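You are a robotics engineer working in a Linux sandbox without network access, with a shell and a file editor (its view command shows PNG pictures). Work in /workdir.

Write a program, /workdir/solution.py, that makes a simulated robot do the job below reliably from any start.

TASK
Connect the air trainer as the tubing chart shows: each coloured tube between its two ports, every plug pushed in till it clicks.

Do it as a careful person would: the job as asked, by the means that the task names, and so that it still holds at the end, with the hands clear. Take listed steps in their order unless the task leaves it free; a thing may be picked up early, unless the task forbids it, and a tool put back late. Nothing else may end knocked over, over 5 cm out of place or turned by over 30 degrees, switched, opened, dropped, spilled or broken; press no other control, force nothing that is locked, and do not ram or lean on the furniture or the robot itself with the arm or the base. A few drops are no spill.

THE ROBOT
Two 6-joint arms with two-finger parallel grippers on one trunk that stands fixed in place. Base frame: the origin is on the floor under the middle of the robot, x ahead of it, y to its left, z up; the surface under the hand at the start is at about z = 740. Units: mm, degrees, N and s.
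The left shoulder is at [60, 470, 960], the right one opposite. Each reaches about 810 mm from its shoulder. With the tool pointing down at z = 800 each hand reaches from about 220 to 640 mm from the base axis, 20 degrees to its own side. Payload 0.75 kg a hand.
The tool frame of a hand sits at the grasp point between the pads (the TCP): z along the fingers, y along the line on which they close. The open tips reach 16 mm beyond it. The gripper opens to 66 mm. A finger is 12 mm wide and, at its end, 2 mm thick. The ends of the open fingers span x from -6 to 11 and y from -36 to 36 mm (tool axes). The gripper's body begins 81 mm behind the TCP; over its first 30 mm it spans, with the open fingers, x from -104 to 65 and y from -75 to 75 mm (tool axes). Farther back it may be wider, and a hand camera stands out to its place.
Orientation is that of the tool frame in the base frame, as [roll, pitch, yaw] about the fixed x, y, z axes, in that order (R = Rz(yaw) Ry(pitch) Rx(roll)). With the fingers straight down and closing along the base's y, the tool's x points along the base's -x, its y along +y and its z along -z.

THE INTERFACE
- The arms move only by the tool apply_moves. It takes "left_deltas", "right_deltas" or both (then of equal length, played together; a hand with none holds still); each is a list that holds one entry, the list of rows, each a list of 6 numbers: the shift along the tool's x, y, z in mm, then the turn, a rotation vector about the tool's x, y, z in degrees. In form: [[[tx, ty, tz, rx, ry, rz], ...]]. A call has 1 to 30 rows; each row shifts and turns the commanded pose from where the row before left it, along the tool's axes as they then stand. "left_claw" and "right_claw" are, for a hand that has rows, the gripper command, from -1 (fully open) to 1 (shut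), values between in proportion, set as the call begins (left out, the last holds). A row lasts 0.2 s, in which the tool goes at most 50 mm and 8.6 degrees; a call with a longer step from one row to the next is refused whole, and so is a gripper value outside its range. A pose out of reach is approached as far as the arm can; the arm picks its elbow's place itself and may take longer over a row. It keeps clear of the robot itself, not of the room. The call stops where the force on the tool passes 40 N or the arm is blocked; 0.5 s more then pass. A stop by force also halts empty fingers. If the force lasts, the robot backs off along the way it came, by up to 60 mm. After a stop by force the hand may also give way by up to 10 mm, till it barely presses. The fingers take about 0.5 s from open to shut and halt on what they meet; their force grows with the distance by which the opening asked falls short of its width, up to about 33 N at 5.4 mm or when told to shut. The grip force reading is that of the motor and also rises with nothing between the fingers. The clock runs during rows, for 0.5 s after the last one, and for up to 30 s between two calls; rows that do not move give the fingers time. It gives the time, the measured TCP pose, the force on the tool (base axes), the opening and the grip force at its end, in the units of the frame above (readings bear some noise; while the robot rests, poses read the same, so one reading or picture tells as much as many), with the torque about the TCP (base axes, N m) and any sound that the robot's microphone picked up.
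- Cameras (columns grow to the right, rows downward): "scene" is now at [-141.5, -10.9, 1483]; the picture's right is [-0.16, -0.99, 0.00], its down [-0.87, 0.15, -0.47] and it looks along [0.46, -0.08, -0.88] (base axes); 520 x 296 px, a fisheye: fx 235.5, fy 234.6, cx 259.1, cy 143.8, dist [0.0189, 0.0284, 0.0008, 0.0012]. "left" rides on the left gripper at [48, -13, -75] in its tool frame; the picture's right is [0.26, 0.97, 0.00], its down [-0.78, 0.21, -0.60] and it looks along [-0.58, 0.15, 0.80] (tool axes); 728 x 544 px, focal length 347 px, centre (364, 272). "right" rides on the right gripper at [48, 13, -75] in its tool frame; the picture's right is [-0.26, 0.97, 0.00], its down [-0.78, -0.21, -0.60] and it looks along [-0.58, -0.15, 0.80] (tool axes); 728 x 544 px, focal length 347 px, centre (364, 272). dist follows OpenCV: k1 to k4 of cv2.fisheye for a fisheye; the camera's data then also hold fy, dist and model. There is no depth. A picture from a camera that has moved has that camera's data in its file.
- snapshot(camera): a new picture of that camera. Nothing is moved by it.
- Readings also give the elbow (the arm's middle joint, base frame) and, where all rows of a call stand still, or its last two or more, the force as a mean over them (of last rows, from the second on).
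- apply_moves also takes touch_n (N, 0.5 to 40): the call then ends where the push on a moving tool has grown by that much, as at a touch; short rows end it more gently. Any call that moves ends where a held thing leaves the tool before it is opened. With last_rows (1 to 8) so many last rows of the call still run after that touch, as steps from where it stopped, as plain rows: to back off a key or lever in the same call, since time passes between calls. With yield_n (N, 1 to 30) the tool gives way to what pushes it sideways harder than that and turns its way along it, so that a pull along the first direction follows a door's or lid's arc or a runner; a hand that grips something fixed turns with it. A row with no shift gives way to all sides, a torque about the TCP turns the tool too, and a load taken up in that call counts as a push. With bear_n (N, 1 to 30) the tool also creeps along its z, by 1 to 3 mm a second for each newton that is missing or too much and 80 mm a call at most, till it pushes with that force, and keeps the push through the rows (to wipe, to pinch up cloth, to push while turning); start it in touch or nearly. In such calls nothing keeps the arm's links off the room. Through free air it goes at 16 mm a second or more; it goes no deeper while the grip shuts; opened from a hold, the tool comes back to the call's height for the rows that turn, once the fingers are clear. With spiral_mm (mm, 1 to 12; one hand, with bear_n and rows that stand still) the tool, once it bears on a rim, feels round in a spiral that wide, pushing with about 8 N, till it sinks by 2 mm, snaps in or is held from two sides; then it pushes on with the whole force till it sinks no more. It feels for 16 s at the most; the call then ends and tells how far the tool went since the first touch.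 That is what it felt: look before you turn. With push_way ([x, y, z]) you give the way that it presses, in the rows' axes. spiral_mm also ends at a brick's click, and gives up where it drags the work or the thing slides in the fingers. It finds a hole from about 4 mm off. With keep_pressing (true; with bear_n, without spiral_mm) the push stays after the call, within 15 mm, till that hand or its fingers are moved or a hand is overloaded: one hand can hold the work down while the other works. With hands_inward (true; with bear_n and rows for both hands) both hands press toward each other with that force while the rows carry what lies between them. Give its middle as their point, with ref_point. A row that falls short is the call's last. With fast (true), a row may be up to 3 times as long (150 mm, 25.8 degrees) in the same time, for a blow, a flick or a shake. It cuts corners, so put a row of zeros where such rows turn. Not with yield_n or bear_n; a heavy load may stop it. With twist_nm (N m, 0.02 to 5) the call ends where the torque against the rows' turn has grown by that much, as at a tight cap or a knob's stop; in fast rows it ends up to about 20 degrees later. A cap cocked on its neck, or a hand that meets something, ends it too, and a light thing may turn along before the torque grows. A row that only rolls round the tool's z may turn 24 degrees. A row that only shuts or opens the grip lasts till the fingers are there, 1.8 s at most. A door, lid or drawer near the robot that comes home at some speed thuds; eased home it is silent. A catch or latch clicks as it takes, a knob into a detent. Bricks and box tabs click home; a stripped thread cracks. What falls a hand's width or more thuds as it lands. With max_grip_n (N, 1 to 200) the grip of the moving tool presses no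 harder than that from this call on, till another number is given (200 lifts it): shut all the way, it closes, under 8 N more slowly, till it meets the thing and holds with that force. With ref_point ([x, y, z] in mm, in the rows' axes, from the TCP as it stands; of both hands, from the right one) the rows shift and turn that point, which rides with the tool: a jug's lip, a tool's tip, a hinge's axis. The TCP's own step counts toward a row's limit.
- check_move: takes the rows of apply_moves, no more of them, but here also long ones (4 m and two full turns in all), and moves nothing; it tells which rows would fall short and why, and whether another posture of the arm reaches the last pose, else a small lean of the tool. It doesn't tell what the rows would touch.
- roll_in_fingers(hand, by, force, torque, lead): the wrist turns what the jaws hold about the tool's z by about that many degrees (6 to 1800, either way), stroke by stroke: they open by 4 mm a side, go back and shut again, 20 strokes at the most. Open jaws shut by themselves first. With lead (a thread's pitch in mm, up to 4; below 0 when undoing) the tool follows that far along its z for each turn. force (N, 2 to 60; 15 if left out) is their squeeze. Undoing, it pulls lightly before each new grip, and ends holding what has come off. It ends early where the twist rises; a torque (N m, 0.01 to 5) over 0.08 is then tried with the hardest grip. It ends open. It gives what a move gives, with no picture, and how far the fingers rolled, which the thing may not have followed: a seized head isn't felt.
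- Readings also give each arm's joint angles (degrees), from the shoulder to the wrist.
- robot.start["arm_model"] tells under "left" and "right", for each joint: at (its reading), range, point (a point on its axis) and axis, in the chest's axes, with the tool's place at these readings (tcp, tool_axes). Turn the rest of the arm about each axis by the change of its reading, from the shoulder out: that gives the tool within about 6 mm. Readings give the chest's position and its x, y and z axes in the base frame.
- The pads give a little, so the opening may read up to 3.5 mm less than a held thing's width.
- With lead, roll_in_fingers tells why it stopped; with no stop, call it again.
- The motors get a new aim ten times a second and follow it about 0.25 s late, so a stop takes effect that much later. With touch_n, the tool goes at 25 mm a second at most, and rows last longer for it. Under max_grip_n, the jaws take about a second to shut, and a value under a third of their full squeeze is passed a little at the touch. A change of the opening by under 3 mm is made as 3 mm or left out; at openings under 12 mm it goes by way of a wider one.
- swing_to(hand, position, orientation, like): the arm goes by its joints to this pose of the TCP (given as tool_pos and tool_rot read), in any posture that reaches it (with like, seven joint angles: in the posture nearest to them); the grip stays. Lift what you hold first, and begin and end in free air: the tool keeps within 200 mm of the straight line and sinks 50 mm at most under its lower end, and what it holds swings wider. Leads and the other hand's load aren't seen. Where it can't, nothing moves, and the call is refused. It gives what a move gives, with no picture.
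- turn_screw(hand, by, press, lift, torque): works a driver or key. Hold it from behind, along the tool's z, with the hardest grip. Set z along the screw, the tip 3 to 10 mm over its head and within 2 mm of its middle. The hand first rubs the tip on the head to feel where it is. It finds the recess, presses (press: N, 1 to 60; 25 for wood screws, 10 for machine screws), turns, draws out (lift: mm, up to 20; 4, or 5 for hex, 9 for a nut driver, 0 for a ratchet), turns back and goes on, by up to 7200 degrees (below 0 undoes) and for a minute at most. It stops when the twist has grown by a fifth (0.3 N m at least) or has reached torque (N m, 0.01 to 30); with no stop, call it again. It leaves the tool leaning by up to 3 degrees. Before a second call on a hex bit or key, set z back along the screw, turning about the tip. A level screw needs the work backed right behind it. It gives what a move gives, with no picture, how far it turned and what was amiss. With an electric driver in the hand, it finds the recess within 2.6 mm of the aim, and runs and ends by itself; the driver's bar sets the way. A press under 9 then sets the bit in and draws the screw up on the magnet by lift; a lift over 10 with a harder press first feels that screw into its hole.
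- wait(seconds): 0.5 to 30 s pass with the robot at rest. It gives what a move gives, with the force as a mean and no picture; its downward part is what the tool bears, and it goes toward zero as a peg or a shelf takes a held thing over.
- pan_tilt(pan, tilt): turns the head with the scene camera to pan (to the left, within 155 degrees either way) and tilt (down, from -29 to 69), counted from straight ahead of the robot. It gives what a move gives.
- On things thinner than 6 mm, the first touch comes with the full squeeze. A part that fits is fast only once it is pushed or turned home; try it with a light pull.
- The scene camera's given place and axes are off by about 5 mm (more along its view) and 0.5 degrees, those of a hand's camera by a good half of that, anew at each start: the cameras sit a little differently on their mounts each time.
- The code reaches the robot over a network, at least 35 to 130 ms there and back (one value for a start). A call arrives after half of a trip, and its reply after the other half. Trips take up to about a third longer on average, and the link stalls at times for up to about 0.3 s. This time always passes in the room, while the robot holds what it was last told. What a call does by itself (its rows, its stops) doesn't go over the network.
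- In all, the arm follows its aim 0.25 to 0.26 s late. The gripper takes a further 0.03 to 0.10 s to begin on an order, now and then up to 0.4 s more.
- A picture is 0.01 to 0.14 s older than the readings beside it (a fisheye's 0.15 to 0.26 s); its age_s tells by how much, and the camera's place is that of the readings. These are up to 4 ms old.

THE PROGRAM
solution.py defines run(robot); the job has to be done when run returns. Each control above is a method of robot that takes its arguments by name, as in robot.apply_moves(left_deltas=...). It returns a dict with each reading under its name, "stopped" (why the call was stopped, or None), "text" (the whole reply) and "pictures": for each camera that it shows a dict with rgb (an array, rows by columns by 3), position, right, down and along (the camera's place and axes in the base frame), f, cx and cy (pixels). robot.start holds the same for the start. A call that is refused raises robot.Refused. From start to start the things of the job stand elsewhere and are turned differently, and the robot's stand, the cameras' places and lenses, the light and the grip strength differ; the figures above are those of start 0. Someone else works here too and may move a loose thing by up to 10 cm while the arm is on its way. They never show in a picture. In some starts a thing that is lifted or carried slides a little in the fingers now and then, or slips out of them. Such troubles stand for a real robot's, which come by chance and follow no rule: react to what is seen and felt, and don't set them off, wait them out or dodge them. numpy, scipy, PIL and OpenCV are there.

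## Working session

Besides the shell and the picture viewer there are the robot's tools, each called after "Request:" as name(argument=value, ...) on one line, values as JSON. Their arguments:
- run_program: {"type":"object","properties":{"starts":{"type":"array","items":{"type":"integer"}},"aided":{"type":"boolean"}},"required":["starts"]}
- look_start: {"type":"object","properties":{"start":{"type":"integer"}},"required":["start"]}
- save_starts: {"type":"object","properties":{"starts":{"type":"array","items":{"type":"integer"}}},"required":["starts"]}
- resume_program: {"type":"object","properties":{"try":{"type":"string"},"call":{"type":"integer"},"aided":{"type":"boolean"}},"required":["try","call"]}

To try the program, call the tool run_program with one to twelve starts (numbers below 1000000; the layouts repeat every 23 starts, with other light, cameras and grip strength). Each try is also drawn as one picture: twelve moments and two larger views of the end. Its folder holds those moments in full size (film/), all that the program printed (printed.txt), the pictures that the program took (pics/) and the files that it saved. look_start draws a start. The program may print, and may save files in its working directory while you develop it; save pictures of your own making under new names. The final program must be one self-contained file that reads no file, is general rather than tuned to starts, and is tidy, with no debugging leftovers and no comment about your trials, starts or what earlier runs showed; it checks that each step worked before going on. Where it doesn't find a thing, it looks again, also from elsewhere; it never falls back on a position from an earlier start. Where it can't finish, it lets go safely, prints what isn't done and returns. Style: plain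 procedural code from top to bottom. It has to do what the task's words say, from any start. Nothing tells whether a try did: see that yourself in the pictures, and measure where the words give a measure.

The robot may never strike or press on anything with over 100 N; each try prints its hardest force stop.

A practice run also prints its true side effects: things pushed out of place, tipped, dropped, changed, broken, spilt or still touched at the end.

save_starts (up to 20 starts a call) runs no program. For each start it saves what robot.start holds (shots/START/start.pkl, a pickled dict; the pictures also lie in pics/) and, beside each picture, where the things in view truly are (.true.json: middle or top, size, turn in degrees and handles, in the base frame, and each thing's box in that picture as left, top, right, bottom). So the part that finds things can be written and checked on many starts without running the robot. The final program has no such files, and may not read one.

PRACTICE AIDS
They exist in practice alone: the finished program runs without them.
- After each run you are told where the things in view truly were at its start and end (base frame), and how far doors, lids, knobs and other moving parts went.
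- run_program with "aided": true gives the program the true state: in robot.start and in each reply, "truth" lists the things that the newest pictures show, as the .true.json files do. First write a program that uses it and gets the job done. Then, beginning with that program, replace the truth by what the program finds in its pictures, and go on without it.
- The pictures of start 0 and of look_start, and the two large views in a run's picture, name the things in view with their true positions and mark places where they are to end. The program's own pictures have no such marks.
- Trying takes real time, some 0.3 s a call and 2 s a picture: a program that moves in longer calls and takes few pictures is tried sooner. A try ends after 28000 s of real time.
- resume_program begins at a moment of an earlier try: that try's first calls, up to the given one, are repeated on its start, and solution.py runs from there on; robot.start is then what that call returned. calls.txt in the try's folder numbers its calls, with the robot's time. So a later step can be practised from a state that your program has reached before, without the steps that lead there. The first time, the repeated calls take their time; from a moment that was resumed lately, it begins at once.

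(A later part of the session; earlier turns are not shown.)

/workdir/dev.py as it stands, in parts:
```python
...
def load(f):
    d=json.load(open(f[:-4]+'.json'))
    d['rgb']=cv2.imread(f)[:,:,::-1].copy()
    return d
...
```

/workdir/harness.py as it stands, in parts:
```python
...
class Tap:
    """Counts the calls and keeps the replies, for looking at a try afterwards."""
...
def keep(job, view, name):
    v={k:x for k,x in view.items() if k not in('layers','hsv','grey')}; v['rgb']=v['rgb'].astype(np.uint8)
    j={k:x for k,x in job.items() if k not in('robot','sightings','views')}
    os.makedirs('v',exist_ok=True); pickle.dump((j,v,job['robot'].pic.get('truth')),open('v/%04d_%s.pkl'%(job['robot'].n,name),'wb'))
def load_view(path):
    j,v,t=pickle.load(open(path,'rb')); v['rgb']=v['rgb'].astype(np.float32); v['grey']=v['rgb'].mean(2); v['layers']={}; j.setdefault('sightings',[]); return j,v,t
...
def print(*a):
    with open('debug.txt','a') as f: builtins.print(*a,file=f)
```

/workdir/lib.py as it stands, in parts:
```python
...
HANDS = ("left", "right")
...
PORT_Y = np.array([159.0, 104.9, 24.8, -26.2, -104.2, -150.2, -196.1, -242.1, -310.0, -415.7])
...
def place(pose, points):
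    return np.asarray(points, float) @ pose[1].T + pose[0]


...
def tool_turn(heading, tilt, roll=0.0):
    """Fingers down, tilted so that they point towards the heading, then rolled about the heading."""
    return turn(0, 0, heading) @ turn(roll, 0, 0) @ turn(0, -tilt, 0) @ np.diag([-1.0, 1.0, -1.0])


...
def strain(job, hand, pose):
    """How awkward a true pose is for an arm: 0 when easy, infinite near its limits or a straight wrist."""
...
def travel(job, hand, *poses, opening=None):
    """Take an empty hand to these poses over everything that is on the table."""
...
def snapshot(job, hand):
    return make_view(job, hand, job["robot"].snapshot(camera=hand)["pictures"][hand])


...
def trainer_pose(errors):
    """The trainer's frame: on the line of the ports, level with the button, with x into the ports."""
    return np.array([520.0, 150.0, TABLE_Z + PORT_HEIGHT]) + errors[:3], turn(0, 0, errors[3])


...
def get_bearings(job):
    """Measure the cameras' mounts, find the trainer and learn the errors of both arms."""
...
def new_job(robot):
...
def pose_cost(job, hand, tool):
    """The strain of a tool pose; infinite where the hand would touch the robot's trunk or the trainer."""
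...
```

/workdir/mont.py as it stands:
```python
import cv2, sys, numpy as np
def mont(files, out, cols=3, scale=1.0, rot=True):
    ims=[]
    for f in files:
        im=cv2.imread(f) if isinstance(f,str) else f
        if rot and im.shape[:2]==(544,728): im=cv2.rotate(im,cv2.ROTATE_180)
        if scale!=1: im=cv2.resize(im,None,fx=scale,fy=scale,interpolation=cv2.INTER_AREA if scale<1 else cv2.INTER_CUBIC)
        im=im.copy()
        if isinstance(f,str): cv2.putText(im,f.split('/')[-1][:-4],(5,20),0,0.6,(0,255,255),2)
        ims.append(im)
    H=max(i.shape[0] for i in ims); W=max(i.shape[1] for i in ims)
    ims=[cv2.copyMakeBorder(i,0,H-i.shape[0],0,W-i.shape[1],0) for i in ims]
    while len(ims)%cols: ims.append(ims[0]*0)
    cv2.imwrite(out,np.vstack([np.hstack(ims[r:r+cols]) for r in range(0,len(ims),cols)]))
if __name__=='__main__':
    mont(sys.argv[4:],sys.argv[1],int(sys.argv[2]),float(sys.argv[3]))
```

```bash
cd /workdir && python3 - <<'E'
import json,glob
for s in range(23):
    out={}
    for f in glob.glob(f'shots/{s}/pics/*.true.json'):
        for th in json.load(open(f))['things']:
            out[th['name']]=th
    if s in (10,17): print({k:v for k,v in out.items() if 'chart' in k or 'button' in k})
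E
cat dev_solution.py; python3 - <<'E'
import pickle,glob
import sys; sys.path.insert(0,'/workdir')
from lib import *
for d in sorted(glob.glob('/workdir/runs/044_*')):
    f=sorted(glob.glob(d+'/c*.pkl'),key=lambda f:int(f.split('/c')[-1][:-4]))[0]
    j=pickle.load(open(f,'rb')); print(d[-8:],trainer_pose(j['errors'])[0].round(),j['errors'][3].round(2), len(j['sightings']))
E
```

```text
{'start valve button': {'name': 'start valve button', 'centre': [567.0, 113.0, 830.0], 'handles': [[567.0, 113.0, 837.0]], 'moves': 'slides', 'axis': [0.0, 0.0, -1.0], 'now': -0.0, 'shut_open': [0.0, 5.0], 'box': [286, 356, 309, 379]}, 'tubing chart': {'name': 'tubing chart', 'centre': [730.0, -7.0, 873.0], 'size': [420.0, 193.0, 265.0], 'yaw': -92.0, 'tilt': 0, 'foot_top_z': [740.0, 1005.0], 'box': [0, 304, 367, 544]}}
{'start valve button': {'name': 'start valve button', 'centre': [517.0, 213.0, 830.0], 'handles': [[517.0, 213.0, 837.0]], 'moves': 'slides', 'axis': [0.0, 0.0, -1.0], 'now': -0.0, 'shut_open': [0.0, 5.0], 'box': [93, 156, 131, 183]}, 'tubing chart': {'name': 'tubing chart', 'centre': [695.0, 128.0, 873.0], 'size': [420.0, 193.0, 265.0], 'yaw': -94.0, 'tilt': 0, 'foot_top_z': [740.0, 1005.0], 'box': [0, 173, 282, 544]}}
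import sys, builtins, traceback
sys.path.insert(0, '/workdir')
import lib, harness
def run(robot):
    tap = harness.Tap(robot)
    try:
        lib.run(tap)
        robot.snapshot(camera='scene')
    except Exception:
        builtins.print(traceback.format_exc()[-900:])
    finally:
        harness.dump(tap.job)
        t = open('debug.txt').read()
        builtins.print('FILLED', len(tap.job['filled']), tap.job['unsure'] or '', {k: t.count(k) for k in ('FAILED stuck', 'FAILED missed', 'FAILED pinch', 'FAILED shift', '   shift', 'SNAG', 'LOST', 'NOT SEATED', 'NOT FOUND', 'Broke', 'pop', 'thud', 'back 0', 'COVERED', '   draw', 'SIDESTEP', 'RETAKE') if k in t})
```

```bash
cd /workdir && python3 -c "
from mont import mont
mont(['runs/044_start59/pics/010_left.png'],'tmp/m.png',1,2.0)
"; cat runs/044_start59/pics/010_left.json
```

```text
{"position": [319.0, 44.1, 876.7], "right": [-0.1355, 0.9908, 0.0092], "down": [0.3204, 0.0351, 0.9467], "along": [0.9375, 0.1312, -0.3221], "f": 346.8, "cx": 364.0, "cy": 272.0, "age_s": 0.066}
```

View /workdir/tmp/m.png

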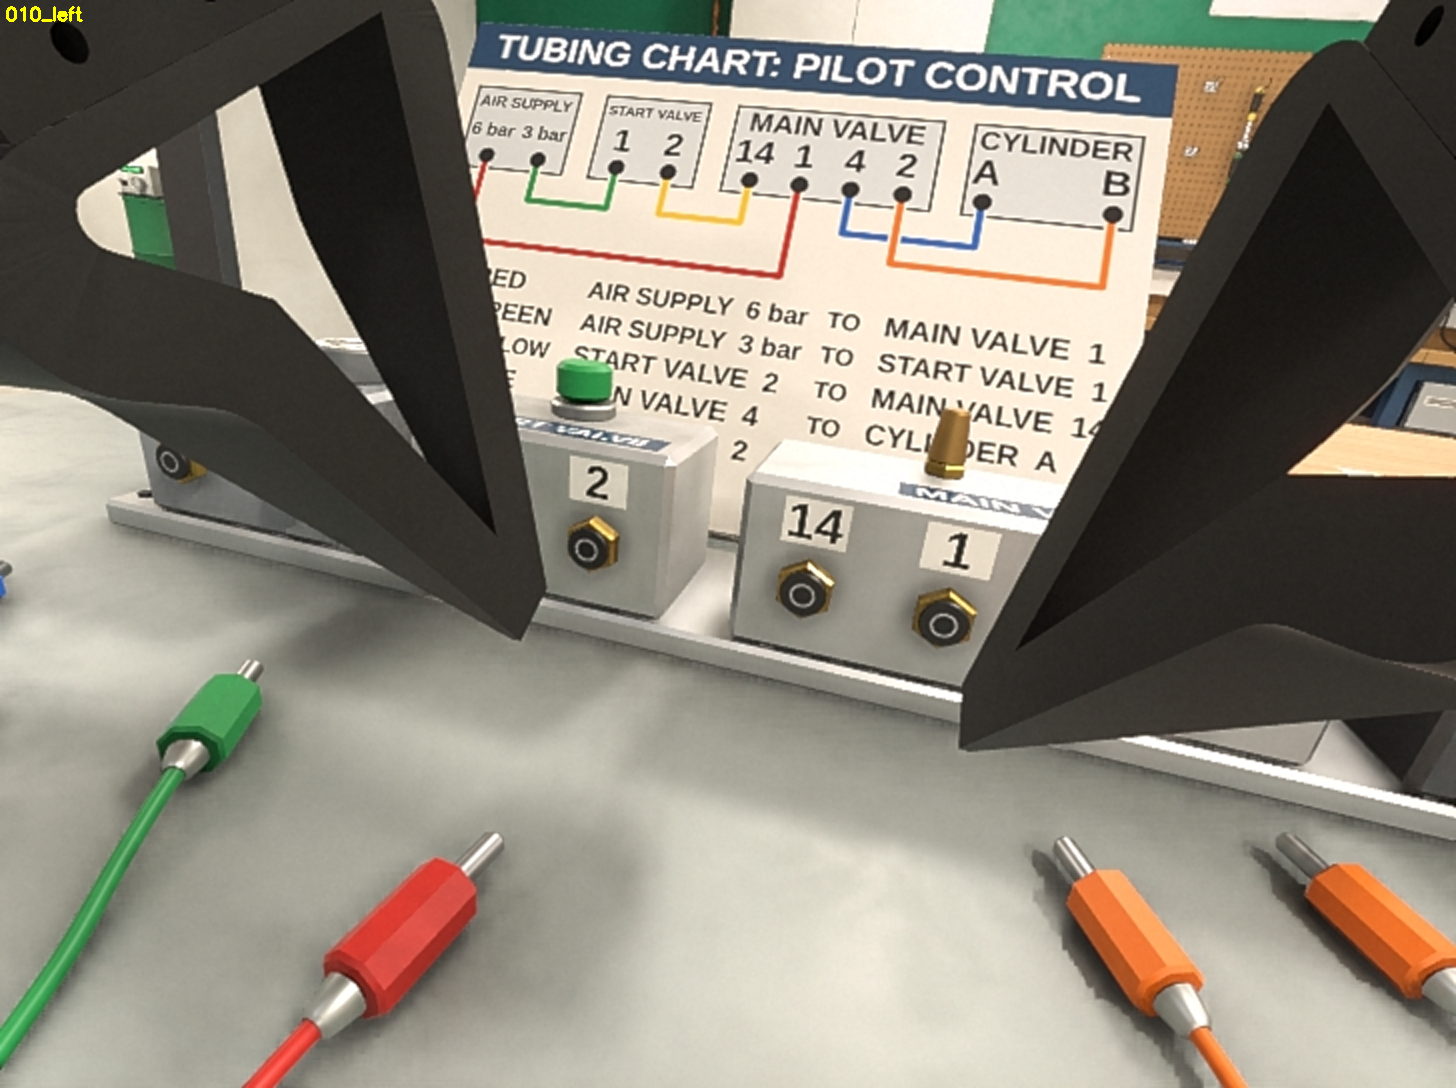

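```bash
cd /workdir && cp -r src tmp/src_044 && cat > solution.py <<'E'
import sys, builtins, traceback
sys.path.insert(0, '/workdir')
import lib, harness
from lib import *

def face_chart(job, aside, distance):
    diagram = place(trainer_pose(job["errors"]), [200.0, PORT_Y[[0, -1]].mean() + aside, 155.0])
    choices = []
    for hand, heading, tilt in itertools.product(HANDS, (0, -10, 10, -20, 20), (20, 10, 0)):
        rotation = tool_turn(heading, tilt)
        pose = diagram - rotation @ (distance * np.array([-0.91, 0.0, 0.42]) + job[hand]["mount"][0]), rotation
        choices.append((pose_cost(job, hand, pose) + abs(heading) / 5 + (20 - tilt) / 10 + job[hand]["parked"], hand, pose, heading, tilt))
    cost, hand, pose, heading, tilt = min(choices, key=lambda choice: choice[0])
    builtins.print(aside, distance, round(cost,1), hand, heading, tilt, end='; ')
    if cost == np.inf:
        return None
    travel(job, hand, pose, opening=66)
    return snapshot(job, hand)

def run(robot):
    tap = harness.Tap(robot)
    job = new_job(tap); tap.job = job
    get_bearings(job)
    for aside, distance in ((20, 440), (-20, 410), (60, 410)):
        v = face_chart(job, aside, distance)
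        if v is not None: harness.keep(job, v, 'chart')
E
```

```text
(no output)
```

Request:
run_program(starts=[0,3,4,10,17,20])

```text
start 0: the program ran to its end; ended at 45 s after 43 calls; force stops 0; side effects: none; picture: runs/045_start0/film.png
truly, at the start (base frame, mm): red link tube middle [329.0, 30.0, 743.0]; red tube plug middle [478.0, 41.0, 747.0], turned -116.0 degrees; red tube plug middle [412.0, -94.0, 747.0], turned -116.0 degrees; green link tube middle [380.0, 177.0, 743.0]; green tube plug middle [474.0, 191.0, 747.0], turned -103.0 degrees; green tube plug middle [459.0, 124.0, 747.0], turned -102.0 degrees; yellow link tube middle [259.0, -236.0, 745.0]; yellow tube plug middle [351.0, -213.0, 748.0], turned -97.0 degrees; yellow tube plug middle [344.0, -279.0, 748.0], turned -96.0 degrees; blue link tube middle [309.0, 319.0, 743.0]; blue tube plug middle [409.0, 313.0, 747.0], turned -113.0 degrees; blue tube plug middle [382.0, 251.0, 747.0], turned -113.0 degrees; orange link tube middle [326.0, -229.0, 743.0]; orange tube plug middle [405.0, -149.0, 747.0], turned -62.0 degrees; orange tube plug middle [436.0, -209.0, 747.0], turned -62.0 degrees; start valve button middle [567.0, 63.0, 830.0], slid to -0.0 (shut 0.0, open 5.0)
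truly, at the end (base frame, mm): red link tube middle [329.0, 30.0, 743.0]; red tube plug middle [478.0, 41.0, 747.0], turned -116.0 degrees; red tube plug middle [412.0, -94.0, 747.0], turned -116.0 degrees; green link tube middle [380.0, 177.0, 743.0]; green tube plug middle [474.0, 191.0, 747.0], turned -103.0 degrees; green tube plug middle [459.0, 124.0, 747.0], turned -102.0 degrees; yellow link tube middle [259.0, -236.0, 745.0]; yellow tube plug middle [351.0, -213.0, 748.0], turned -97.0 degrees; blue link tube middle [309.0, 319.0, 743.0]; blue tube plug middle [409.0, 313.0, 747.0], turned -113.0 degrees; blue tube plug middle [382.0, 251.0, 747.0], turned -113.0 degrees; orange link tube middle [326.0, -229.0, 743.0]; orange tube plug middle [405.0, -149.0, 747.0], turned -62.0 degrees; orange tube plug middle [436.0, -209.0, 747.0], turned -62.0 degrees; start valve button middle [567.0, 63.0, 830.0], slid to -0.0 (shut 0.0, open 5.0); tubing chart middle [745.0, -167.0, 873.0], turned -89.0 degrees
truly, parts that move: start valve button slides from 0 (shut) to 5 (open) mm: -0 at the start, -0 to -0 on the way, -0 at the end
20 440 0.0 right 0 20; -20 410 0.0 right 0 20; 60 410 0.0 right 0 20;

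start 3: the program ran to its end; ended at 44 s after 43 calls; force stops 0; side effects: none; picture: runs/045_start3/film.png
truly, at the start (base frame, mm): red link tube middle [374.0, -135.0, 743.0]; red tube plug middle [449.0, -6.0, 747.0], turned -60.0 degrees; green link tube middle [372.0, 172.0, 743.0]; green tube plug middle [466.0, 184.0, 747.0], turned -104.0 degrees; green tube plug middle [450.0, 117.0, 747.0], turned -104.0 degrees; yellow link tube middle [307.0, -350.0, 743.0]; yellow tube plug middle [383.0, -293.0, 747.0], turned -74.0 degrees; yellow tube plug middle [401.0, -358.0, 747.0], turned -74.0 degrees; blue link tube middle [274.0, 235.0, 743.0]; blue tube plug middle [358.0, 289.0, 747.0], turned -77.0 degrees; blue tube plug middle [373.0, 223.0, 747.0], turned -77.0 degrees; orange link tube middle [414.0, -296.0, 743.0]; orange tube plug middle [509.0, -237.0, 747.0], turned -76.0 degrees; orange tube plug middle [526.0, -303.0, 747.0], turned -76.0 degrees; start valve button middle [617.0, 63.0, 830.0], slid to -0.0 (shut 0.0, open 5.0)
truly, at the end (base frame, mm): red link tube middle [374.0, -135.0, 743.0]; red tube plug middle [449.0, -6.0, 747.0], turned -60.0 degrees; red tube plug middle [523.0, -136.0, 747.0], turned -60.0 degrees; green link tube middle [372.0, 172.0, 743.0]; green tube plug middle [466.0, 184.0, 747.0], turned -104.0 degrees; green tube plug middle [450.0, 117.0, 747.0], turned -104.0 degrees; yellow link tube middle [307.0, -350.0, 743.0]; blue link tube middle [274.0, 235.0, 743.0]; blue tube plug middle [358.0, 289.0, 747.0], turned -77.0 degrees; orange link tube middle [414.0, -296.0, 743.0]; orange tube plug middle [509.0, -237.0, 747.0], turned -76.0 degrees; orange tube plug middle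 [526.0, -303.0, 747.0], turned -76.0 degrees; start valve button middle [617.0, 63.0, 830.0], slid to -0.0 (shut 0.0, open 5.0); tubing chart middle [790.0, -2.0, 873.0], turned -91.0 degrees
truly, parts that move: start valve button slides from 0 (shut) to 5 (open) mm: -0 at the start, -0 to -0 on the way, -0 at the end
20 440 0.0 right 0 20; -20 410 0.0 right 0 20; 60 410 0.0 right 0 20;

start 4: the program ran to its end; ended at 51 s after 45 calls; force stops 0; side effects: none; picture: runs/045_start4/film.png
truly, at the start (base frame, mm): red link tube middle [329.0, 142.0, 744.0]; red tube plug middle [479.0, 153.0, 747.0], turned -117.0 degrees; red tube plug middle [411.0, 18.0, 747.0], turned -114.0 degrees; green link tube middle [307.0, 94.0, 745.0]; green tube plug middle [378.0, 164.0, 747.0], turned -63.0 degrees; green tube plug middle [399.0, 92.0, 748.0], turned -68.0 degrees; yellow link tube middle [366.0, -252.0, 743.0]; yellow tube plug middle [460.0, -235.0, 747.0], turned -100.0 degrees; yellow tube plug middle [447.0, -302.0, 747.0], turned -100.0 degrees; blue link tube middle [335.0, 433.0, 743.0]; blue tube plug middle [433.0, 452.0, 747.0], turned -99.0 degrees; blue tube plug middle [422.0, 385.0, 747.0], turned -99.0 degrees; orange link tube middle [299.0, -169.0, 743.0]; orange tube plug middle [382.0, -94.0, 747.0], turned -65.0 degrees; orange tube plug middle [410.0, -155.0, 747.0], turned -65.0 degrees; start valve button middle [567.0, 163.0, 830.0], slid to -0.0 (shut 0.0, open 5.0)
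truly, at the end (base frame, mm): red link tube middle [329.0, 142.0, 744.0]; red tube plug middle [479.0, 153.0, 747.0], turned -117.0 degrees; red tube plug middle [411.0, 18.0, 747.0], turned -114.0 degrees; green link tube middle [307.0, 94.0, 745.0]; green tube plug middle [378.0, 164.0, 747.0], turned -63.0 degrees; green tube plug middle [399.0, 92.0, 748.0], turned -68.0 degrees; yellow link tube middle [366.0, -252.0, 743.0]; yellow tube plug middle [460.0, -235.0, 747.0], turned -100.0 degrees; yellow tube plug middle [447.0, -302.0, 747.0], turned -100.0 degrees; blue link tube middle [335.0, 433.0, 743.0]; blue tube plug middle [422.0, 385.0, 747.0], turned -99.0 degrees; orange link tube middle [299.0, -169.0, 743.0]; orange tube plug middle [382.0, -94.0, 747.0], turned -65.0 degrees; orange tube plug middle [410.0, -155.0, 747.0], turned -65.0 degrees; start valve button middle [567.0, 163.0, 830.0], slid to -0.0 (shut 0.0, open 5.0); tubing chart middle [731.0, 104.0, 873.0], turned -90.0 degrees
truly, parts that move: start valve button slides from 0 (shut) to 5 (open) mm: -0 at the start, -0 to -0 on the way, -0 at the end
20 440 1.0 right 0 20; -20 410 0.0 right 0 20; 60 410 1.0 left 0 20;

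start 10: the program ran to its end; ended at 46 s after 43 calls; force stops 0; side effects: none; picture: runs/045_start10/film.png
truly, at the start (base frame, mm): red link tube middle [319.0, -60.0, 743.0]; red tube plug middle [423.0, 48.0, 747.0], turned -74.0 degrees; red tube plug middle [464.0, -96.0, 747.0], turned -74.0 degrees; green link tube middle [274.0, 126.0, 743.0]; green tube plug middle [369.0, 123.0, 747.0], turned -113.0 degrees; green tube plug middle [342.0, 60.0, 747.0], turned -113.0 degrees; yellow link tube middle [351.0, -302.0, 743.0]; yellow tube plug middle [435.0, -258.0, 747.0], turned -83.0 degrees; yellow tube plug middle [443.0, -326.0, 747.0], turned -83.0 degrees; blue link tube middle [344.0, 357.0, 743.0]; orange link tube middle [280.0, -113.0, 744.0]; orange tube plug middle [390.0, -91.0, 747.0], turned -95.0 degrees; orange tube plug middle [382.0, -158.0, 747.0], turned -97.0 degrees; start valve button middle [567.0, 113.0, 830.0], slid to -0.0 (shut 0.0, open 5.0); tubing chart middle [730.0, -7.0, 873.0], turned -92.0 degrees
truly, at the end (base frame, mm): red link tube middle [319.0, -60.0, 743.0]; red tube plug middle [423.0, 48.0, 747.0], turned -74.0 degrees; red tube plug middle [464.0, -96.0, 747.0], turned -74.0 degrees; green link tube middle [274.0, 126.0, 743.0]; green tube plug middle [369.0, 123.0, 747.0], turned -113.0 degrees; yellow link tube middle [351.0, -302.0, 743.0]; yellow tube plug middle [435.0, -258.0, 747.0], turned -83.0 degrees; blue link tube middle [344.0, 357.0, 743.0]; blue tube plug middle [443.0, 363.0, 747.0], turned -106.0 degrees; blue tube plug middle [424.0, 298.0, 747.0], turned -106.0 degrees; orange link tube middle [280.0, -113.0, 744.0]; orange tube plug middle [390.0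, -91.0, 747.0], turned -95.0 degrees; orange tube plug middle [382.0, -158.0, 747.0], turned -97.0 degrees; start valve button middle [567.0, 113.0, 830.0], slid to -0.0 (shut 0.0, open 5.0); tubing chart middle [730.0, -7.0, 873.0], turned -92.0 degrees
truly, parts that move: start valve button slides from 0 (shut) to 5 (open) mm: -0 at the start, -0 to -0 on the way, -0 at the end
20 440 0.0 right 0 20; -20 410 0.0 right 0 20; 60 410 0.8 right 0 20;

start 17: the program ran to its end; ended at 48 s after 45 calls; force stops 0; side effects: none; picture: runs/045_start17/film.png
truly, at the start (base frame, mm): red link tube middle [279.0, 132.0, 743.0]; red tube plug middle [418.0, 187.0, 747.0], turned -98.0 degrees; red tube plug middle [396.0, 39.0, 747.0], turned -98.0 degrees; green link tube middle [242.0, 301.0, 743.0]; yellow link tube middle [275.0, -198.0, 745.0]; yellow tube plug middle [357.0, -154.0, 748.0], turned -82.0 degrees; yellow tube plug middle [369.0, -217.0, 747.0], turned -84.0 degrees; blue link tube middle [306.0, 439.0, 743.0]; blue tube plug middle [387.0, 497.0, 747.0], turned -74.0 degrees; blue tube plug middle [406.0, 432.0, 747.0], turned -74.0 degrees; orange link tube middle [302.0, -125.0, 743.0]; orange tube plug middle [380.0, -45.0, 747.0], turned -60.0 degrees; orange tube plug middle [413.0, -105.0, 747.0], turned -63.0 degrees; start valve button middle [517.0, 213.0, 830.0], slid to -0.0 (shut 0.0, open 5.0); tubing chart middle [695.0, 128.0, 873.0], turned -94.0 degrees
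truly, at the end (base frame, mm): red link tube middle [279.0, 132.0, 743.0]; red tube plug middle [418.0, 187.0, 747.0], turned -98.0 degrees; red tube plug middle [396.0, 39.0, 747.0], turned -98.0 degrees; green link tube middle [242.0, 301.0, 743.0]; green tube plug middle [336.0, 304.0, 747.0], turned -110.0 degrees; green tube plug middle [314.0, 239.0, 747.0], turned -110.0 degrees; yellow link tube middle [275.0, -198.0, 745.0]; yellow tube plug middle [357.0, -154.0, 748.0], turned -82.0 degrees; yellow tube plug middle [369.0, -217.0, 747.0], turned -84.0 degrees; blue link tube middle [306.0, 439.0, 743.0]; blue tube plug middle [406.0, 432.0, 747.0], turned -74.0 degrees; orange link tube middle [302.0, -125.0, 743.0]; orange tube plug middle [380.0, -45.0, 747.0], turned -60.0 degrees; orange tube plug middle [413.0, -105.0, 747.0], turned -63.0 degrees; start valve button middle [517.0, 213.0, 830.0], slid to -0.0 (shut 0.0, open 5.0); tubing chart middle [695.0, 128.0, 873.0], turned -94.0 degrees
truly, parts that move: start valve button slides from 0 (shut) to 5 (open) mm: -0 at the start, -0 to -0 on the way, -0 at the end
20 440 1.0 left 0 20; -20 410 0.0 left 0 20; 60 410 0.0 left 0 20;

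start 20: the program ran to its end; ended at 48 s after 45 calls; force stops 0; side effects: none; picture: runs/045_start20/film.png
truly, at the start (base frame, mm): red link tube middle [291.0, 89.0, 743.0]; red tube plug middle [440.0, 96.0, 747.0], turned -117.0 degrees; red tube plug middle [371.0, -37.0, 747.0], turned -117.0 degrees; green link tube middle [298.0, 170.0, 745.0]; green tube plug middle [379.0, 220.0, 747.0], turned -78.0 degrees; green tube plug middle [392.0, 154.0, 748.0], turned -79.0 degrees; yellow link tube middle [263.0, -225.0, 743.0]; yellow tube plug middle [354.0, -247.0, 747.0], turned -123.0 degrees; yellow tube plug middle [324.0, -295.0, 747.0], turned -119.0 degrees; blue link tube middle [260.0, 244.0, 743.0]; blue tube plug middle [320.0, 324.0, 747.0], turned -57.0 degrees; blue tube plug middle [357.0, 268.0, 747.0], turned -57.0 degrees; orange link tube middle [347.0, -178.0, 743.0]; orange tube plug middle [463.0, -167.0, 747.0], turned -102.0 degrees; orange tube plug middle [440.0, -233.0, 747.0], turned -99.0 degrees; start valve button middle [567.0, 113.0, 830.0], slid to -0.0 (shut 0.0, open 5.0)
truly, at the end (base frame, mm): red link tube middle [291.0, 89.0, 743.0]; red tube plug middle [440.0, 96.0, 747.0], turned -117.0 degrees; green link tube middle [298.0, 170.0, 745.0]; green tube plug middle [379.0, 220.0, 747.0], turned -78.0 degrees; green tube plug middle [392.0, 154.0, 748.0], turned -79.0 degrees; yellow link tube middle [263.0, -225.0, 743.0]; yellow tube plug middle [354.0, -247.0, 747.0], turned -123.0 degrees; yellow tube plug middle [324.0, -295.0, 747.0], turned -119.0 degrees; blue link tube middle [260.0, 244.0, 743.0]; blue tube plug middle [357.0, 268.0, 747.0], turned -57.0 degrees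; orange link tube middle [347.0, -178.0, 743.0]; orange tube plug middle [463.0, -167.0, 747.0], turned -102.0 degrees; orange tube plug middle [440.0, -233.0, 747.0], turned -99.0 degrees; start valve button middle [567.0, 113.0, 830.0], slid to -0.0 (shut 0.0, open 5.0); tubing chart middle [728.0, -19.0, 873.0], turned -88.0 degrees
truly, parts that move: start valve button slides from 0 (shut) to 5 (open) mm: -0 at the start, -0 to -0 on the way, -0 at the end
20 440 0.0 right 0 20; -20 410 0.0 right 0 20; 60 410 1.0 left 0 20;
```

```bash
cd /workdir && cp dev_solution.py solution.py && python3 - <<'E'
import glob,sys
sys.path.insert(0,'/workdir')
from lib import *; from harness import *; from mont import mont
ims=[]
for f in sorted(glob.glob('runs/045_*/v/*chart.pkl')):
    j,v,t=load_view(f); im=v['rgb'].astype(np.uint8)[272:,:,::-1][::-1,::-1].copy(); cv2.putText(im,f.split('/')[1][4:]+' '+v['hand'],(5,30),0,1.0,(0,255,255),2); ims.append(im)
mont(ims,'tmp/m.png',3,0.7)
E
```

```text
(no output)
```

View /workdir/tmp/m.png

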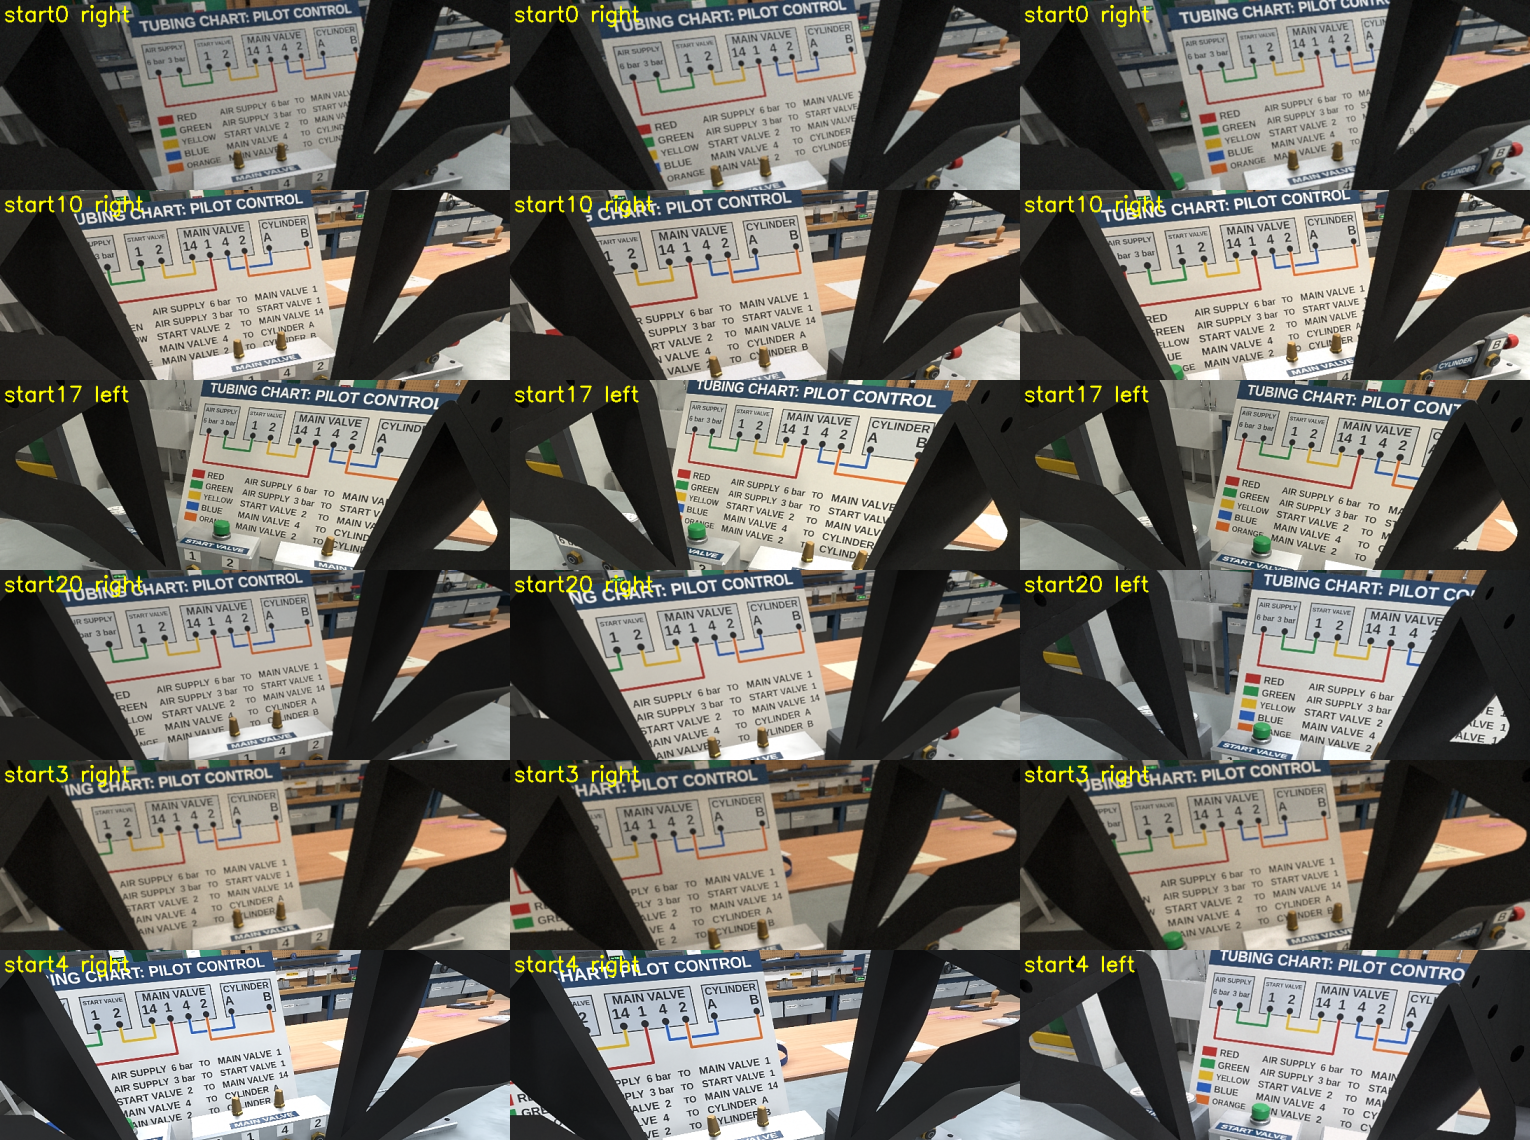

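```bash
cd /workdir && cat > solution.py <<'E'
import sys, builtins, traceback
sys.path.insert(0, '/workdir')
import lib, harness
from lib import *

def face_chart(job, aside, distance):
    diagram = place(trainer_pose(job["errors"]), [220.0, PORT_Y[[0, -1]].mean() + aside, 155.0])
    choices = []
    for hand, heading, tilt in itertools.product(HANDS, (0, -15, 15, -30, 30), (40, 50, 60)):
        rotation = tool_turn(heading, tilt)
        pose = diagram - rotation @ (distance * np.array([-0.22, 0.0, 1.0]) + job[hand]["mount"][0]), rotation
        choices.append((strain(job, hand, pose) + abs(heading) / 10 + job[hand]["parked"], hand, pose, heading, tilt))
    cost, hand, pose, heading, tilt = min(choices, key=lambda choice: choice[0])
    builtins.print(aside, distance, round(cost,1), hand, heading, tilt, pose[0].round(), end='; ')
    if cost == np.inf:
        return None
    travel(job, hand, pose, opening=20)
    return snapshot(job, hand)

def run(robot):
    tap = harness.Tap(robot)
    job = new_job(tap); tap.job = job
    get_bearings(job)
    for aside, distance in ((0, 330), (60, 290), (-60, 290), (0, 380)):
        v = face_chart(job, aside, distance)
        if v is not None: harness.keep(job, v, 'chart')
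E
python3 - <<'E'
import sys,glob,pickle
sys.path.insert(0,'/workdir')
from lib import *
for d in sorted(glob.glob('/workdir/runs/044_*')):
    f=sorted(glob.glob(d+'/c*.pkl'),key=lambda f:int(f.split('/c')[-1][:-4]))[0]
    job=pickle.load(open(f,'rb')); out=[]
    for aside,distance in ((0, 330), (60, 290), (-60, 290), (0, 380)):
        diagram = place(trainer_pose(job["errors"]), [220.0, PORT_Y[[0, -1]].mean() + aside, 155.0])
        choices = []
        for hand, heading, tilt in itertools.product(HANDS, (0, -15, 15, -30, 30), (40, 50, 60)):
            rotation = tool_turn(heading, tilt)
            pose = diagram - rotation @ (distance * np.array([-0.22, 0.0, 1.0]) + job[hand]["mount"][0]), rotation
            choices.append((round(float(strain(job, hand, pose) + abs(heading) / 10 + job[hand]["parked"]),1), hand[0], heading, tilt))
        out.append(min(choices))
    print(d[-8:],trainer_pose(job['errors'])[0].round(),out)
E
```

```text
(no output)
```

```bash
cd /workdir && tail -12 debug.txt; rm debug.txt
```

```text
_start58 [520. 111. 780.] [(0.0, 'r', 0, 60), (1.0, 'l', 0, 60), (0.0, 'r', 0, 50), (0.0, 'r', 0, 60)]
_start59 [523. 152. 780.] [(1.0, 'l', 0, 60), (1.0, 'l', 0, 60), (0.0, 'r', 0, 60), (0.0, 'r', 0, 60)]
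_start60 [523. 109. 781.] [(0.0, 'r', 0, 60), (1.0, 'l', 0, 60), (0.0, 'r', 0, 50), (0.0, 'r', 0, 60)]
_start61 [518. 111. 780.] [(0.0, 'r', 0, 60), (1.0, 'l', 0, 60), (0.0, 'r', 0, 50), (0.0, 'r', 0, 60)]
_start62 [514. 167. 781.] [(1.0, 'l', 0, 60), (1.0, 'l', 0, 50), (0.2, 'r', 0, 60), (1.0, 'l', 0, 50)]
_start63 [472. 218. 780.] [(1.0, 'l', 0, 50), (1.0, 'l', 0, 40), (0.9, 'r', 0, 60), (1.0, 'l', 0, 50)]
_start64 [513. 215. 780.] [(1.0, 'l', 0, 50), (1.0, 'l', 0, 50), (1.0, 'l', 0, 60), (1.0, 'l', 0, 50)]
_start65 [517.  57. 781.] [(0.0, 'r', 0, 50), (0.0, 'r', 0, 60), (0.0, 'r', 0, 50), (0.0, 'r', 0, 50)]
_start66 [523. 116. 781.] [(0.0, 'r', 0, 60), (1.0, 'l', 0, 60), (0.0, 'r', 0, 60), (0.0, 'r', 0, 60)]
_start67 [521. 266. 780.] [(1.0, 'l', 0, 50), (1.0, 'l', 0, 40), (1.0, 'l', 0, 50), (1.0, 'l', 0, 50)]
_start68 [524. 217. 780.] [(1.0, 'l', 0, 50), (1.0, 'l', 0, 50), (1.0, 'l', 0, 60), (1.0, 'l', 0, 50)]
_start72 [572.  57. 781.] [(0.0, 'r', 0, 60), (1.5, 'r', 15, 60), (0.0, 'r', 0, 50), (0.0, 'r', 0, 50)]
```

Request:
run_program(starts=[0,3,4,17,26,47])

```text
start 0: the program ran to its end; ended at 48 s after 46 calls; force stops 0; side effects: none; picture: runs/046_start0/film.png
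truly, at the start (base frame, mm): red link tube middle [329.0, 30.0, 743.0]; red tube plug middle [478.0, 41.0, 747.0], turned -116.0 degrees; red tube plug middle [412.0, -94.0, 747.0], turned -116.0 degrees; green link tube middle [380.0, 177.0, 743.0]; green tube plug middle [474.0, 191.0, 747.0], turned -103.0 degrees; green tube plug middle [459.0, 124.0, 747.0], turned -102.0 degrees; yellow link tube middle [259.0, -236.0, 745.0]; yellow tube plug middle [351.0, -213.0, 748.0], turned -97.0 degrees; yellow tube plug middle [344.0, -279.0, 748.0], turned -96.0 degrees; blue link tube middle [309.0, 319.0, 743.0]; blue tube plug middle [409.0, 313.0, 747.0], turned -113.0 degrees; blue tube plug middle [382.0, 251.0, 747.0], turned -113.0 degrees; orange link tube middle [326.0, -229.0, 743.0]; orange tube plug middle [405.0, -149.0, 747.0], turned -62.0 degrees; orange tube plug middle [436.0, -209.0, 747.0], turned -62.0 degrees; start valve button middle [567.0, 63.0, 830.0], slid to -0.0 (shut 0.0, open 5.0)
truly, at the end (base frame, mm): red link tube middle [329.0, 30.0, 743.0]; green link tube middle [380.0, 177.0, 743.0]; green tube plug middle [474.0, 191.0, 747.0], turned -103.0 degrees; green tube plug middle [459.0, 124.0, 747.0], turned -102.0 degrees; yellow link tube middle [259.0, -236.0, 745.0]; blue link tube middle [309.0, 319.0, 743.0]; blue tube plug middle [409.0, 313.0, 747.0], turned -113.0 degrees; blue tube plug middle [382.0, 251.0, 747.0], turned -113.0 degrees; orange link tube middle [326.0, -229.0, 743.0]; start valve button middle [567.0, 63.0, 830.0], slid to -0.0 (shut 0.0, open 5.0); tubing chart middle [745.0, -167.0, 873.0], turned -89.0 degrees
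truly, parts that move: start valve button slides from 0 (shut) to 5 (open) mm: -0 at the start, -0 to -0 on the way, -0 at the end
0 330 0.0 right 0 50 [ 526.  -84. 1081.]; 60 290 0.1 right 0 60 [ 543.  -24. 1030.]; -60 290 0.0 right 0 50 [ 562. -144. 1062.]; 0 380 0.0 right 0 50 [ 481.  -84. 1105.];

start 3: the program ran to its end; ended at 47 s after 46 calls; force stops 0; side effects: none; picture: runs/046_start3/film.png
truly, at the start (base frame, mm): red link tube middle [374.0, -135.0, 743.0]; red tube plug middle [449.0, -6.0, 747.0], turned -60.0 degrees; green link tube middle [372.0, 172.0, 743.0]; green tube plug middle [466.0, 184.0, 747.0], turned -104.0 degrees; green tube plug middle [450.0, 117.0, 747.0], turned -104.0 degrees; yellow link tube middle [307.0, -350.0, 743.0]; yellow tube plug middle [383.0, -293.0, 747.0], turned -74.0 degrees; yellow tube plug middle [401.0, -358.0, 747.0], turned -74.0 degrees; blue link tube middle [274.0, 235.0, 743.0]; blue tube plug middle [358.0, 289.0, 747.0], turned -77.0 degrees; blue tube plug middle [373.0, 223.0, 747.0], turned -77.0 degrees; orange link tube middle [414.0, -296.0, 743.0]; orange tube plug middle [509.0, -237.0, 747.0], turned -76.0 degrees; orange tube plug middle [526.0, -303.0, 747.0], turned -76.0 degrees; start valve button middle [617.0, 63.0, 830.0], slid to -0.0 (shut 0.0, open 5.0)
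truly, at the end (base frame, mm): red link tube middle [374.0, -135.0, 743.0]; green link tube middle [372.0, 172.0, 743.0]; green tube plug middle [466.0, 184.0, 747.0], turned -104.0 degrees; green tube plug middle [450.0, 117.0, 747.0], turned -104.0 degrees; yellow link tube middle [307.0, -350.0, 743.0]; blue link tube middle [274.0, 235.0, 743.0]; blue tube plug middle [358.0, 289.0, 747.0], turned -77.0 degrees; orange link tube middle [414.0, -296.0, 743.0]; start valve button middle [617.0, 63.0, 830.0], slid to -0.0 (shut 0.0, open 5.0); tubing chart middle [790.0, -2.0, 873.0], turned -91.0 degrees
truly, parts that move: start valve button slides from 0 (shut) to 5 (open) mm: -0 at the start, -0 to -0 on the way, -0 at the end
0 330 0.0 right 0 60 [ 558.  -89. 1040.]; 60 290 1.5 right 15 60 [ 608.  -79. 1028.]; -60 290 0.0 right 0 50 [ 615. -149. 1060.]; 0 380 0.0 right 0 60 [ 509.  -89. 1055.];

start 4: the program ran to its end; ended at 57 s after 48 calls; force stops 0; side effects: none; picture: runs/046_start4/film.png
truly, at the start (base frame, mm): red link tube middle [329.0, 142.0, 744.0]; red tube plug middle [479.0, 153.0, 747.0], turned -117.0 degrees; red tube plug middle [411.0, 18.0, 747.0], turned -114.0 degrees; green link tube middle [307.0, 94.0, 745.0]; green tube plug middle [378.0, 164.0, 747.0], turned -63.0 degrees; green tube plug middle [399.0, 92.0, 748.0], turned -68.0 degrees; yellow link tube middle [366.0, -252.0, 743.0]; yellow tube plug middle [460.0, -235.0, 747.0], turned -100.0 degrees; yellow tube plug middle [447.0, -302.0, 747.0], turned -100.0 degrees; blue link tube middle [335.0, 433.0, 743.0]; blue tube plug middle [433.0, 452.0, 747.0], turned -99.0 degrees; blue tube plug middle [422.0, 385.0, 747.0],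 turned -99.0 degrees; orange link tube middle [299.0, -169.0, 743.0]; orange tube plug middle [382.0, -94.0, 747.0], turned -65.0 degrees; orange tube plug middle [410.0, -155.0, 747.0], turned -65.0 degrees; start valve button middle [567.0, 163.0, 830.0], slid to -0.0 (shut 0.0, open 5.0)
truly, at the end (base frame, mm): red link tube middle [329.0, 142.0, 744.0]; green link tube middle [307.0, 94.0, 745.0]; yellow link tube middle [366.0, -252.0, 743.0]; blue link tube middle [335.0, 433.0, 743.0]; orange link tube middle [299.0, -169.0, 743.0]; orange tube plug middle [382.0, -94.0, 747.0], turned -65.0 degrees; orange tube plug middle [410.0, -155.0, 747.0], turned -65.0 degrees; tubing chart middle [731.0, 104.0, 873.0], turned -90.0 degrees
truly, parts that move: start valve button slides from 0 (shut) to 5 (open) mm: -0 at the start, -0 to -0 on the way, -0 at the end
0 330 1.0 left 0 60 [ 509.   55. 1038.]; 60 290 0.0 left 0 50 [ 566.  115. 1057.]; -60 290 1.0 right 0 60 [ 541.  -32. 1028.]; 0 380 0.8 right 0 60 [ 453.   28. 1056.];

start 17: the program ran to its end; ended at 51 s after 47 calls; force stops 0; side effects: none; picture: runs/046_start17/film.png
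truly, at the start (base frame, mm): red link tube middle [279.0, 132.0, 743.0]; red tube plug middle [418.0, 187.0, 747.0], turned -98.0 degrees; red tube plug middle [396.0, 39.0, 747.0], turned -98.0 degrees; green link tube middle [242.0, 301.0, 743.0]; yellow link tube middle [275.0, -198.0, 745.0]; yellow tube plug middle [357.0, -154.0, 748.0], turned -82.0 degrees; yellow tube plug middle [369.0, -217.0, 747.0], turned -84.0 degrees; blue link tube middle [306.0, 439.0, 743.0]; blue tube plug middle [387.0, 497.0, 747.0], turned -74.0 degrees; blue tube plug middle [406.0, 432.0, 747.0], turned -74.0 degrees; orange link tube middle [302.0, -125.0, 743.0]; orange tube plug middle [380.0, -45.0, 747.0], turned -60.0 degrees; orange tube plug middle [413.0, -105.0, 747.0], turned -63.0 degrees; start valve button middle [517.0, 213.0, 830.0], slid to -0.0 (shut 0.0, open 5.0); tubing chart middle [695.0, 128.0, 873.0], turned -94.0 degrees
truly, at the end (base frame, mm): red link tube middle [279.0, 132.0, 743.0]; green link tube middle [242.0, 301.0, 743.0]; yellow link tube middle [275.0, -198.0, 745.0]; yellow tube plug middle [357.0, -154.0, 748.0], turned -82.0 degrees; yellow tube plug middle [369.0, -217.0, 747.0], turned -84.0 degrees; blue link tube middle [306.0, 439.0, 743.0]; orange link tube middle [302.0, -125.0, 743.0]; orange tube plug middle [413.0, -105.0, 747.0], turned -63.0 degrees; tubing chart middle [695.0, 128.0, 873.0], turned -94.0 degrees
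truly, parts that move: start valve button slides from 0 (shut) to 5 (open) mm: -0 at the start, -0 to -0 on the way, -0 at the end
0 330 1.0 left 0 50 [ 488.  108. 1079.]; 60 290 0.0 left 0 40 [ 547.  168. 1087.]; -60 290 0.0 left 0 60 [ 506.   48. 1028.]; 0 380 0.0 left 0 50 [ 442.  108. 1102.];

start 26: the program ran to its end; ended at 47 s after 46 calls; force stops 0; side effects: none; picture: runs/046_start26/film.png
truly, at the start (base frame, mm): red link tube middle [374.0, -135.0, 743.0]; red tube plug middle [449.0, -6.0, 747.0], turned -60.0 degrees; red tube plug middle [523.0, -136.0, 747.0], turned -60.0 degrees; green link tube middle [372.0, 172.0, 743.0]; green tube plug middle [466.0, 184.0, 747.0], turned -104.0 degrees; green tube plug middle [450.0, 117.0, 747.0], turned -104.0 degrees; yellow link tube middle [307.0, -350.0, 743.0]; yellow tube plug middle [383.0, -293.0, 747.0], turned -74.0 degrees; yellow tube plug middle [401.0, -358.0, 747.0], turned -74.0 degrees; blue link tube middle [274.0, 235.0, 743.0]; blue tube plug middle [358.0, 289.0, 747.0], turned -77.0 degrees; blue tube plug middle [373.0, 223.0, 747.0], turned -77.0 degrees; orange link tube middle [414.0, -296.0, 743.0]; orange tube plug middle [509.0, -237.0, 747.0], turned -76.0 degrees; orange tube plug middle [526.0, -303.0, 747.0], turned -76.0 degrees; start valve button middle [617.0, 63.0, 830.0], slid to -0.0 (shut 0.0, open 5.0)
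truly, at the end (base frame, mm): red link tube middle [374.0, -135.0, 743.0]; green link tube middle [372.0, 172.0, 743.0]; green tube plug middle [466.0, 184.0, 747.0], turned -104.0 degrees; green tube plug middle [450.0, 117.0, 747.0], turned -104.0 degrees; yellow link tube middle [307.0, -350.0, 743.0]; blue link tube middle [274.0, 235.0, 743.0]; blue tube plug middle [358.0, 289.0, 747.0], turned -77.0 degrees; blue tube plug middle [373.0, 223.0, 747.0], turned -77.0 degrees; orange link tube middle [414.0, -296.0, 743.0]; start valve button middle [617.0, 63.0, 830.0], slid to -0.0 (shut 0.0, open 5.0); tubing chart middle [790.0, -2.0, 873.0], turned -91.0 degrees
truly, parts that move: start valve button slides from 0 (shut) to 5 (open) mm: -0 at the start, -0 to -0 on the way, -0 at the end
0 330 0.0 right 0 60 [ 556.  -90. 1041.]; 60 290 1.5 right 15 60 [ 606.  -80. 1029.]; -60 290 0.0 right 0 50 [ 614. -150. 1061.]; 0 380 0.0 right 0 60 [ 508.  -90. 1057.];

start 47: the program ran to its end; ended at 49 s after 47 calls; force stops 0; side effects: none; picture: runs/046_start47/film.png
truly, at the start (base frame, mm): red link tube middle [309.0, 86.0, 743.0]; red tube plug middle [423.0, 183.0, 747.0], turned -80.0 degrees; red tube plug middle [450.0, 35.0, 747.0], turned -80.0 degrees; green link tube middle [362.0, 308.0, 745.0]; green tube plug middle [451.0, 337.0, 747.0], turned -94.0 degrees; green tube plug middle [450.0, 268.0, 747.0], turned -93.0 degrees; yellow link tube middle [295.0, -225.0, 743.0]; yellow tube plug middle [373.0, -172.0, 747.0], turned -77.0 degrees; yellow tube plug middle [389.0, -238.0, 747.0], turned -77.0 degrees; blue link tube middle [370.0, 386.0, 744.0]; blue tube plug middle [447.0, 455.0, 747.0],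 turned -64.0 degrees; blue tube plug middle [463.0, 392.0, 748.0], turned -65.0 degrees; orange link tube middle [287.0, -1.0, 744.0]; orange tube plug middle [382.0, 59.0, 747.0], turned -76.0 degrees; orange tube plug middle [399.0, -7.0, 747.0], turned -75.0 degrees; start valve button middle [567.0, 213.0, 830.0], slid to -0.0 (shut 0.0, open 5.0)
truly, at the end (base frame, mm): red link tube middle [309.0, 86.0, 743.0]; green link tube middle [362.0, 308.0, 745.0]; yellow link tube middle [295.0, -225.0, 743.0]; yellow tube plug middle [373.0, -172.0, 747.0], turned -77.0 degrees; yellow tube plug middle [389.0, -238.0, 747.0], turned -77.0 degrees; blue link tube middle [370.0, 386.0, 744.0]; orange link tube middle [287.0, -1.0, 744.0]; tubing chart middle [753.0, 143.0, 873.0], turned -97.0 degrees
truly, parts that move: start valve button slides from 0 (shut) to 5 (open) mm: -0 at the start, -0 to -0 on the way, -0 at the end
0 330 1.0 left 0 50 [ 526.  101. 1081.]; 60 290 0.0 left 0 50 [ 562.  161. 1062.]; -60 290 0.0 left 0 60 [ 543.   41. 1030.]; 0 380 0.0 left 0 50 [ 481.  101. 1105.];
```

```bash
cd /workdir && cp dev_solution.py solution.py && python3 - <<'E'
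import glob,sys
sys.path.insert(0,'/workdir')
from lib import *; from harness import *; from mont import mont
ims=[]
for f in sorted(glob.glob('runs/046_*/v/*chart.pkl')):
    j,v,t=load_view(f); im=v['rgb'].astype(np.uint8)[:320,:,::-1][::-1,::-1].copy(); cv2.putText(im,f.split('/')[1][4:]+' '+v['hand'],(5,30),0,1.0,(0,255,255),2); ims.append(im)
mont(ims,'tmp/m.png',4,0.55)
E
```

```text
(no output)
```

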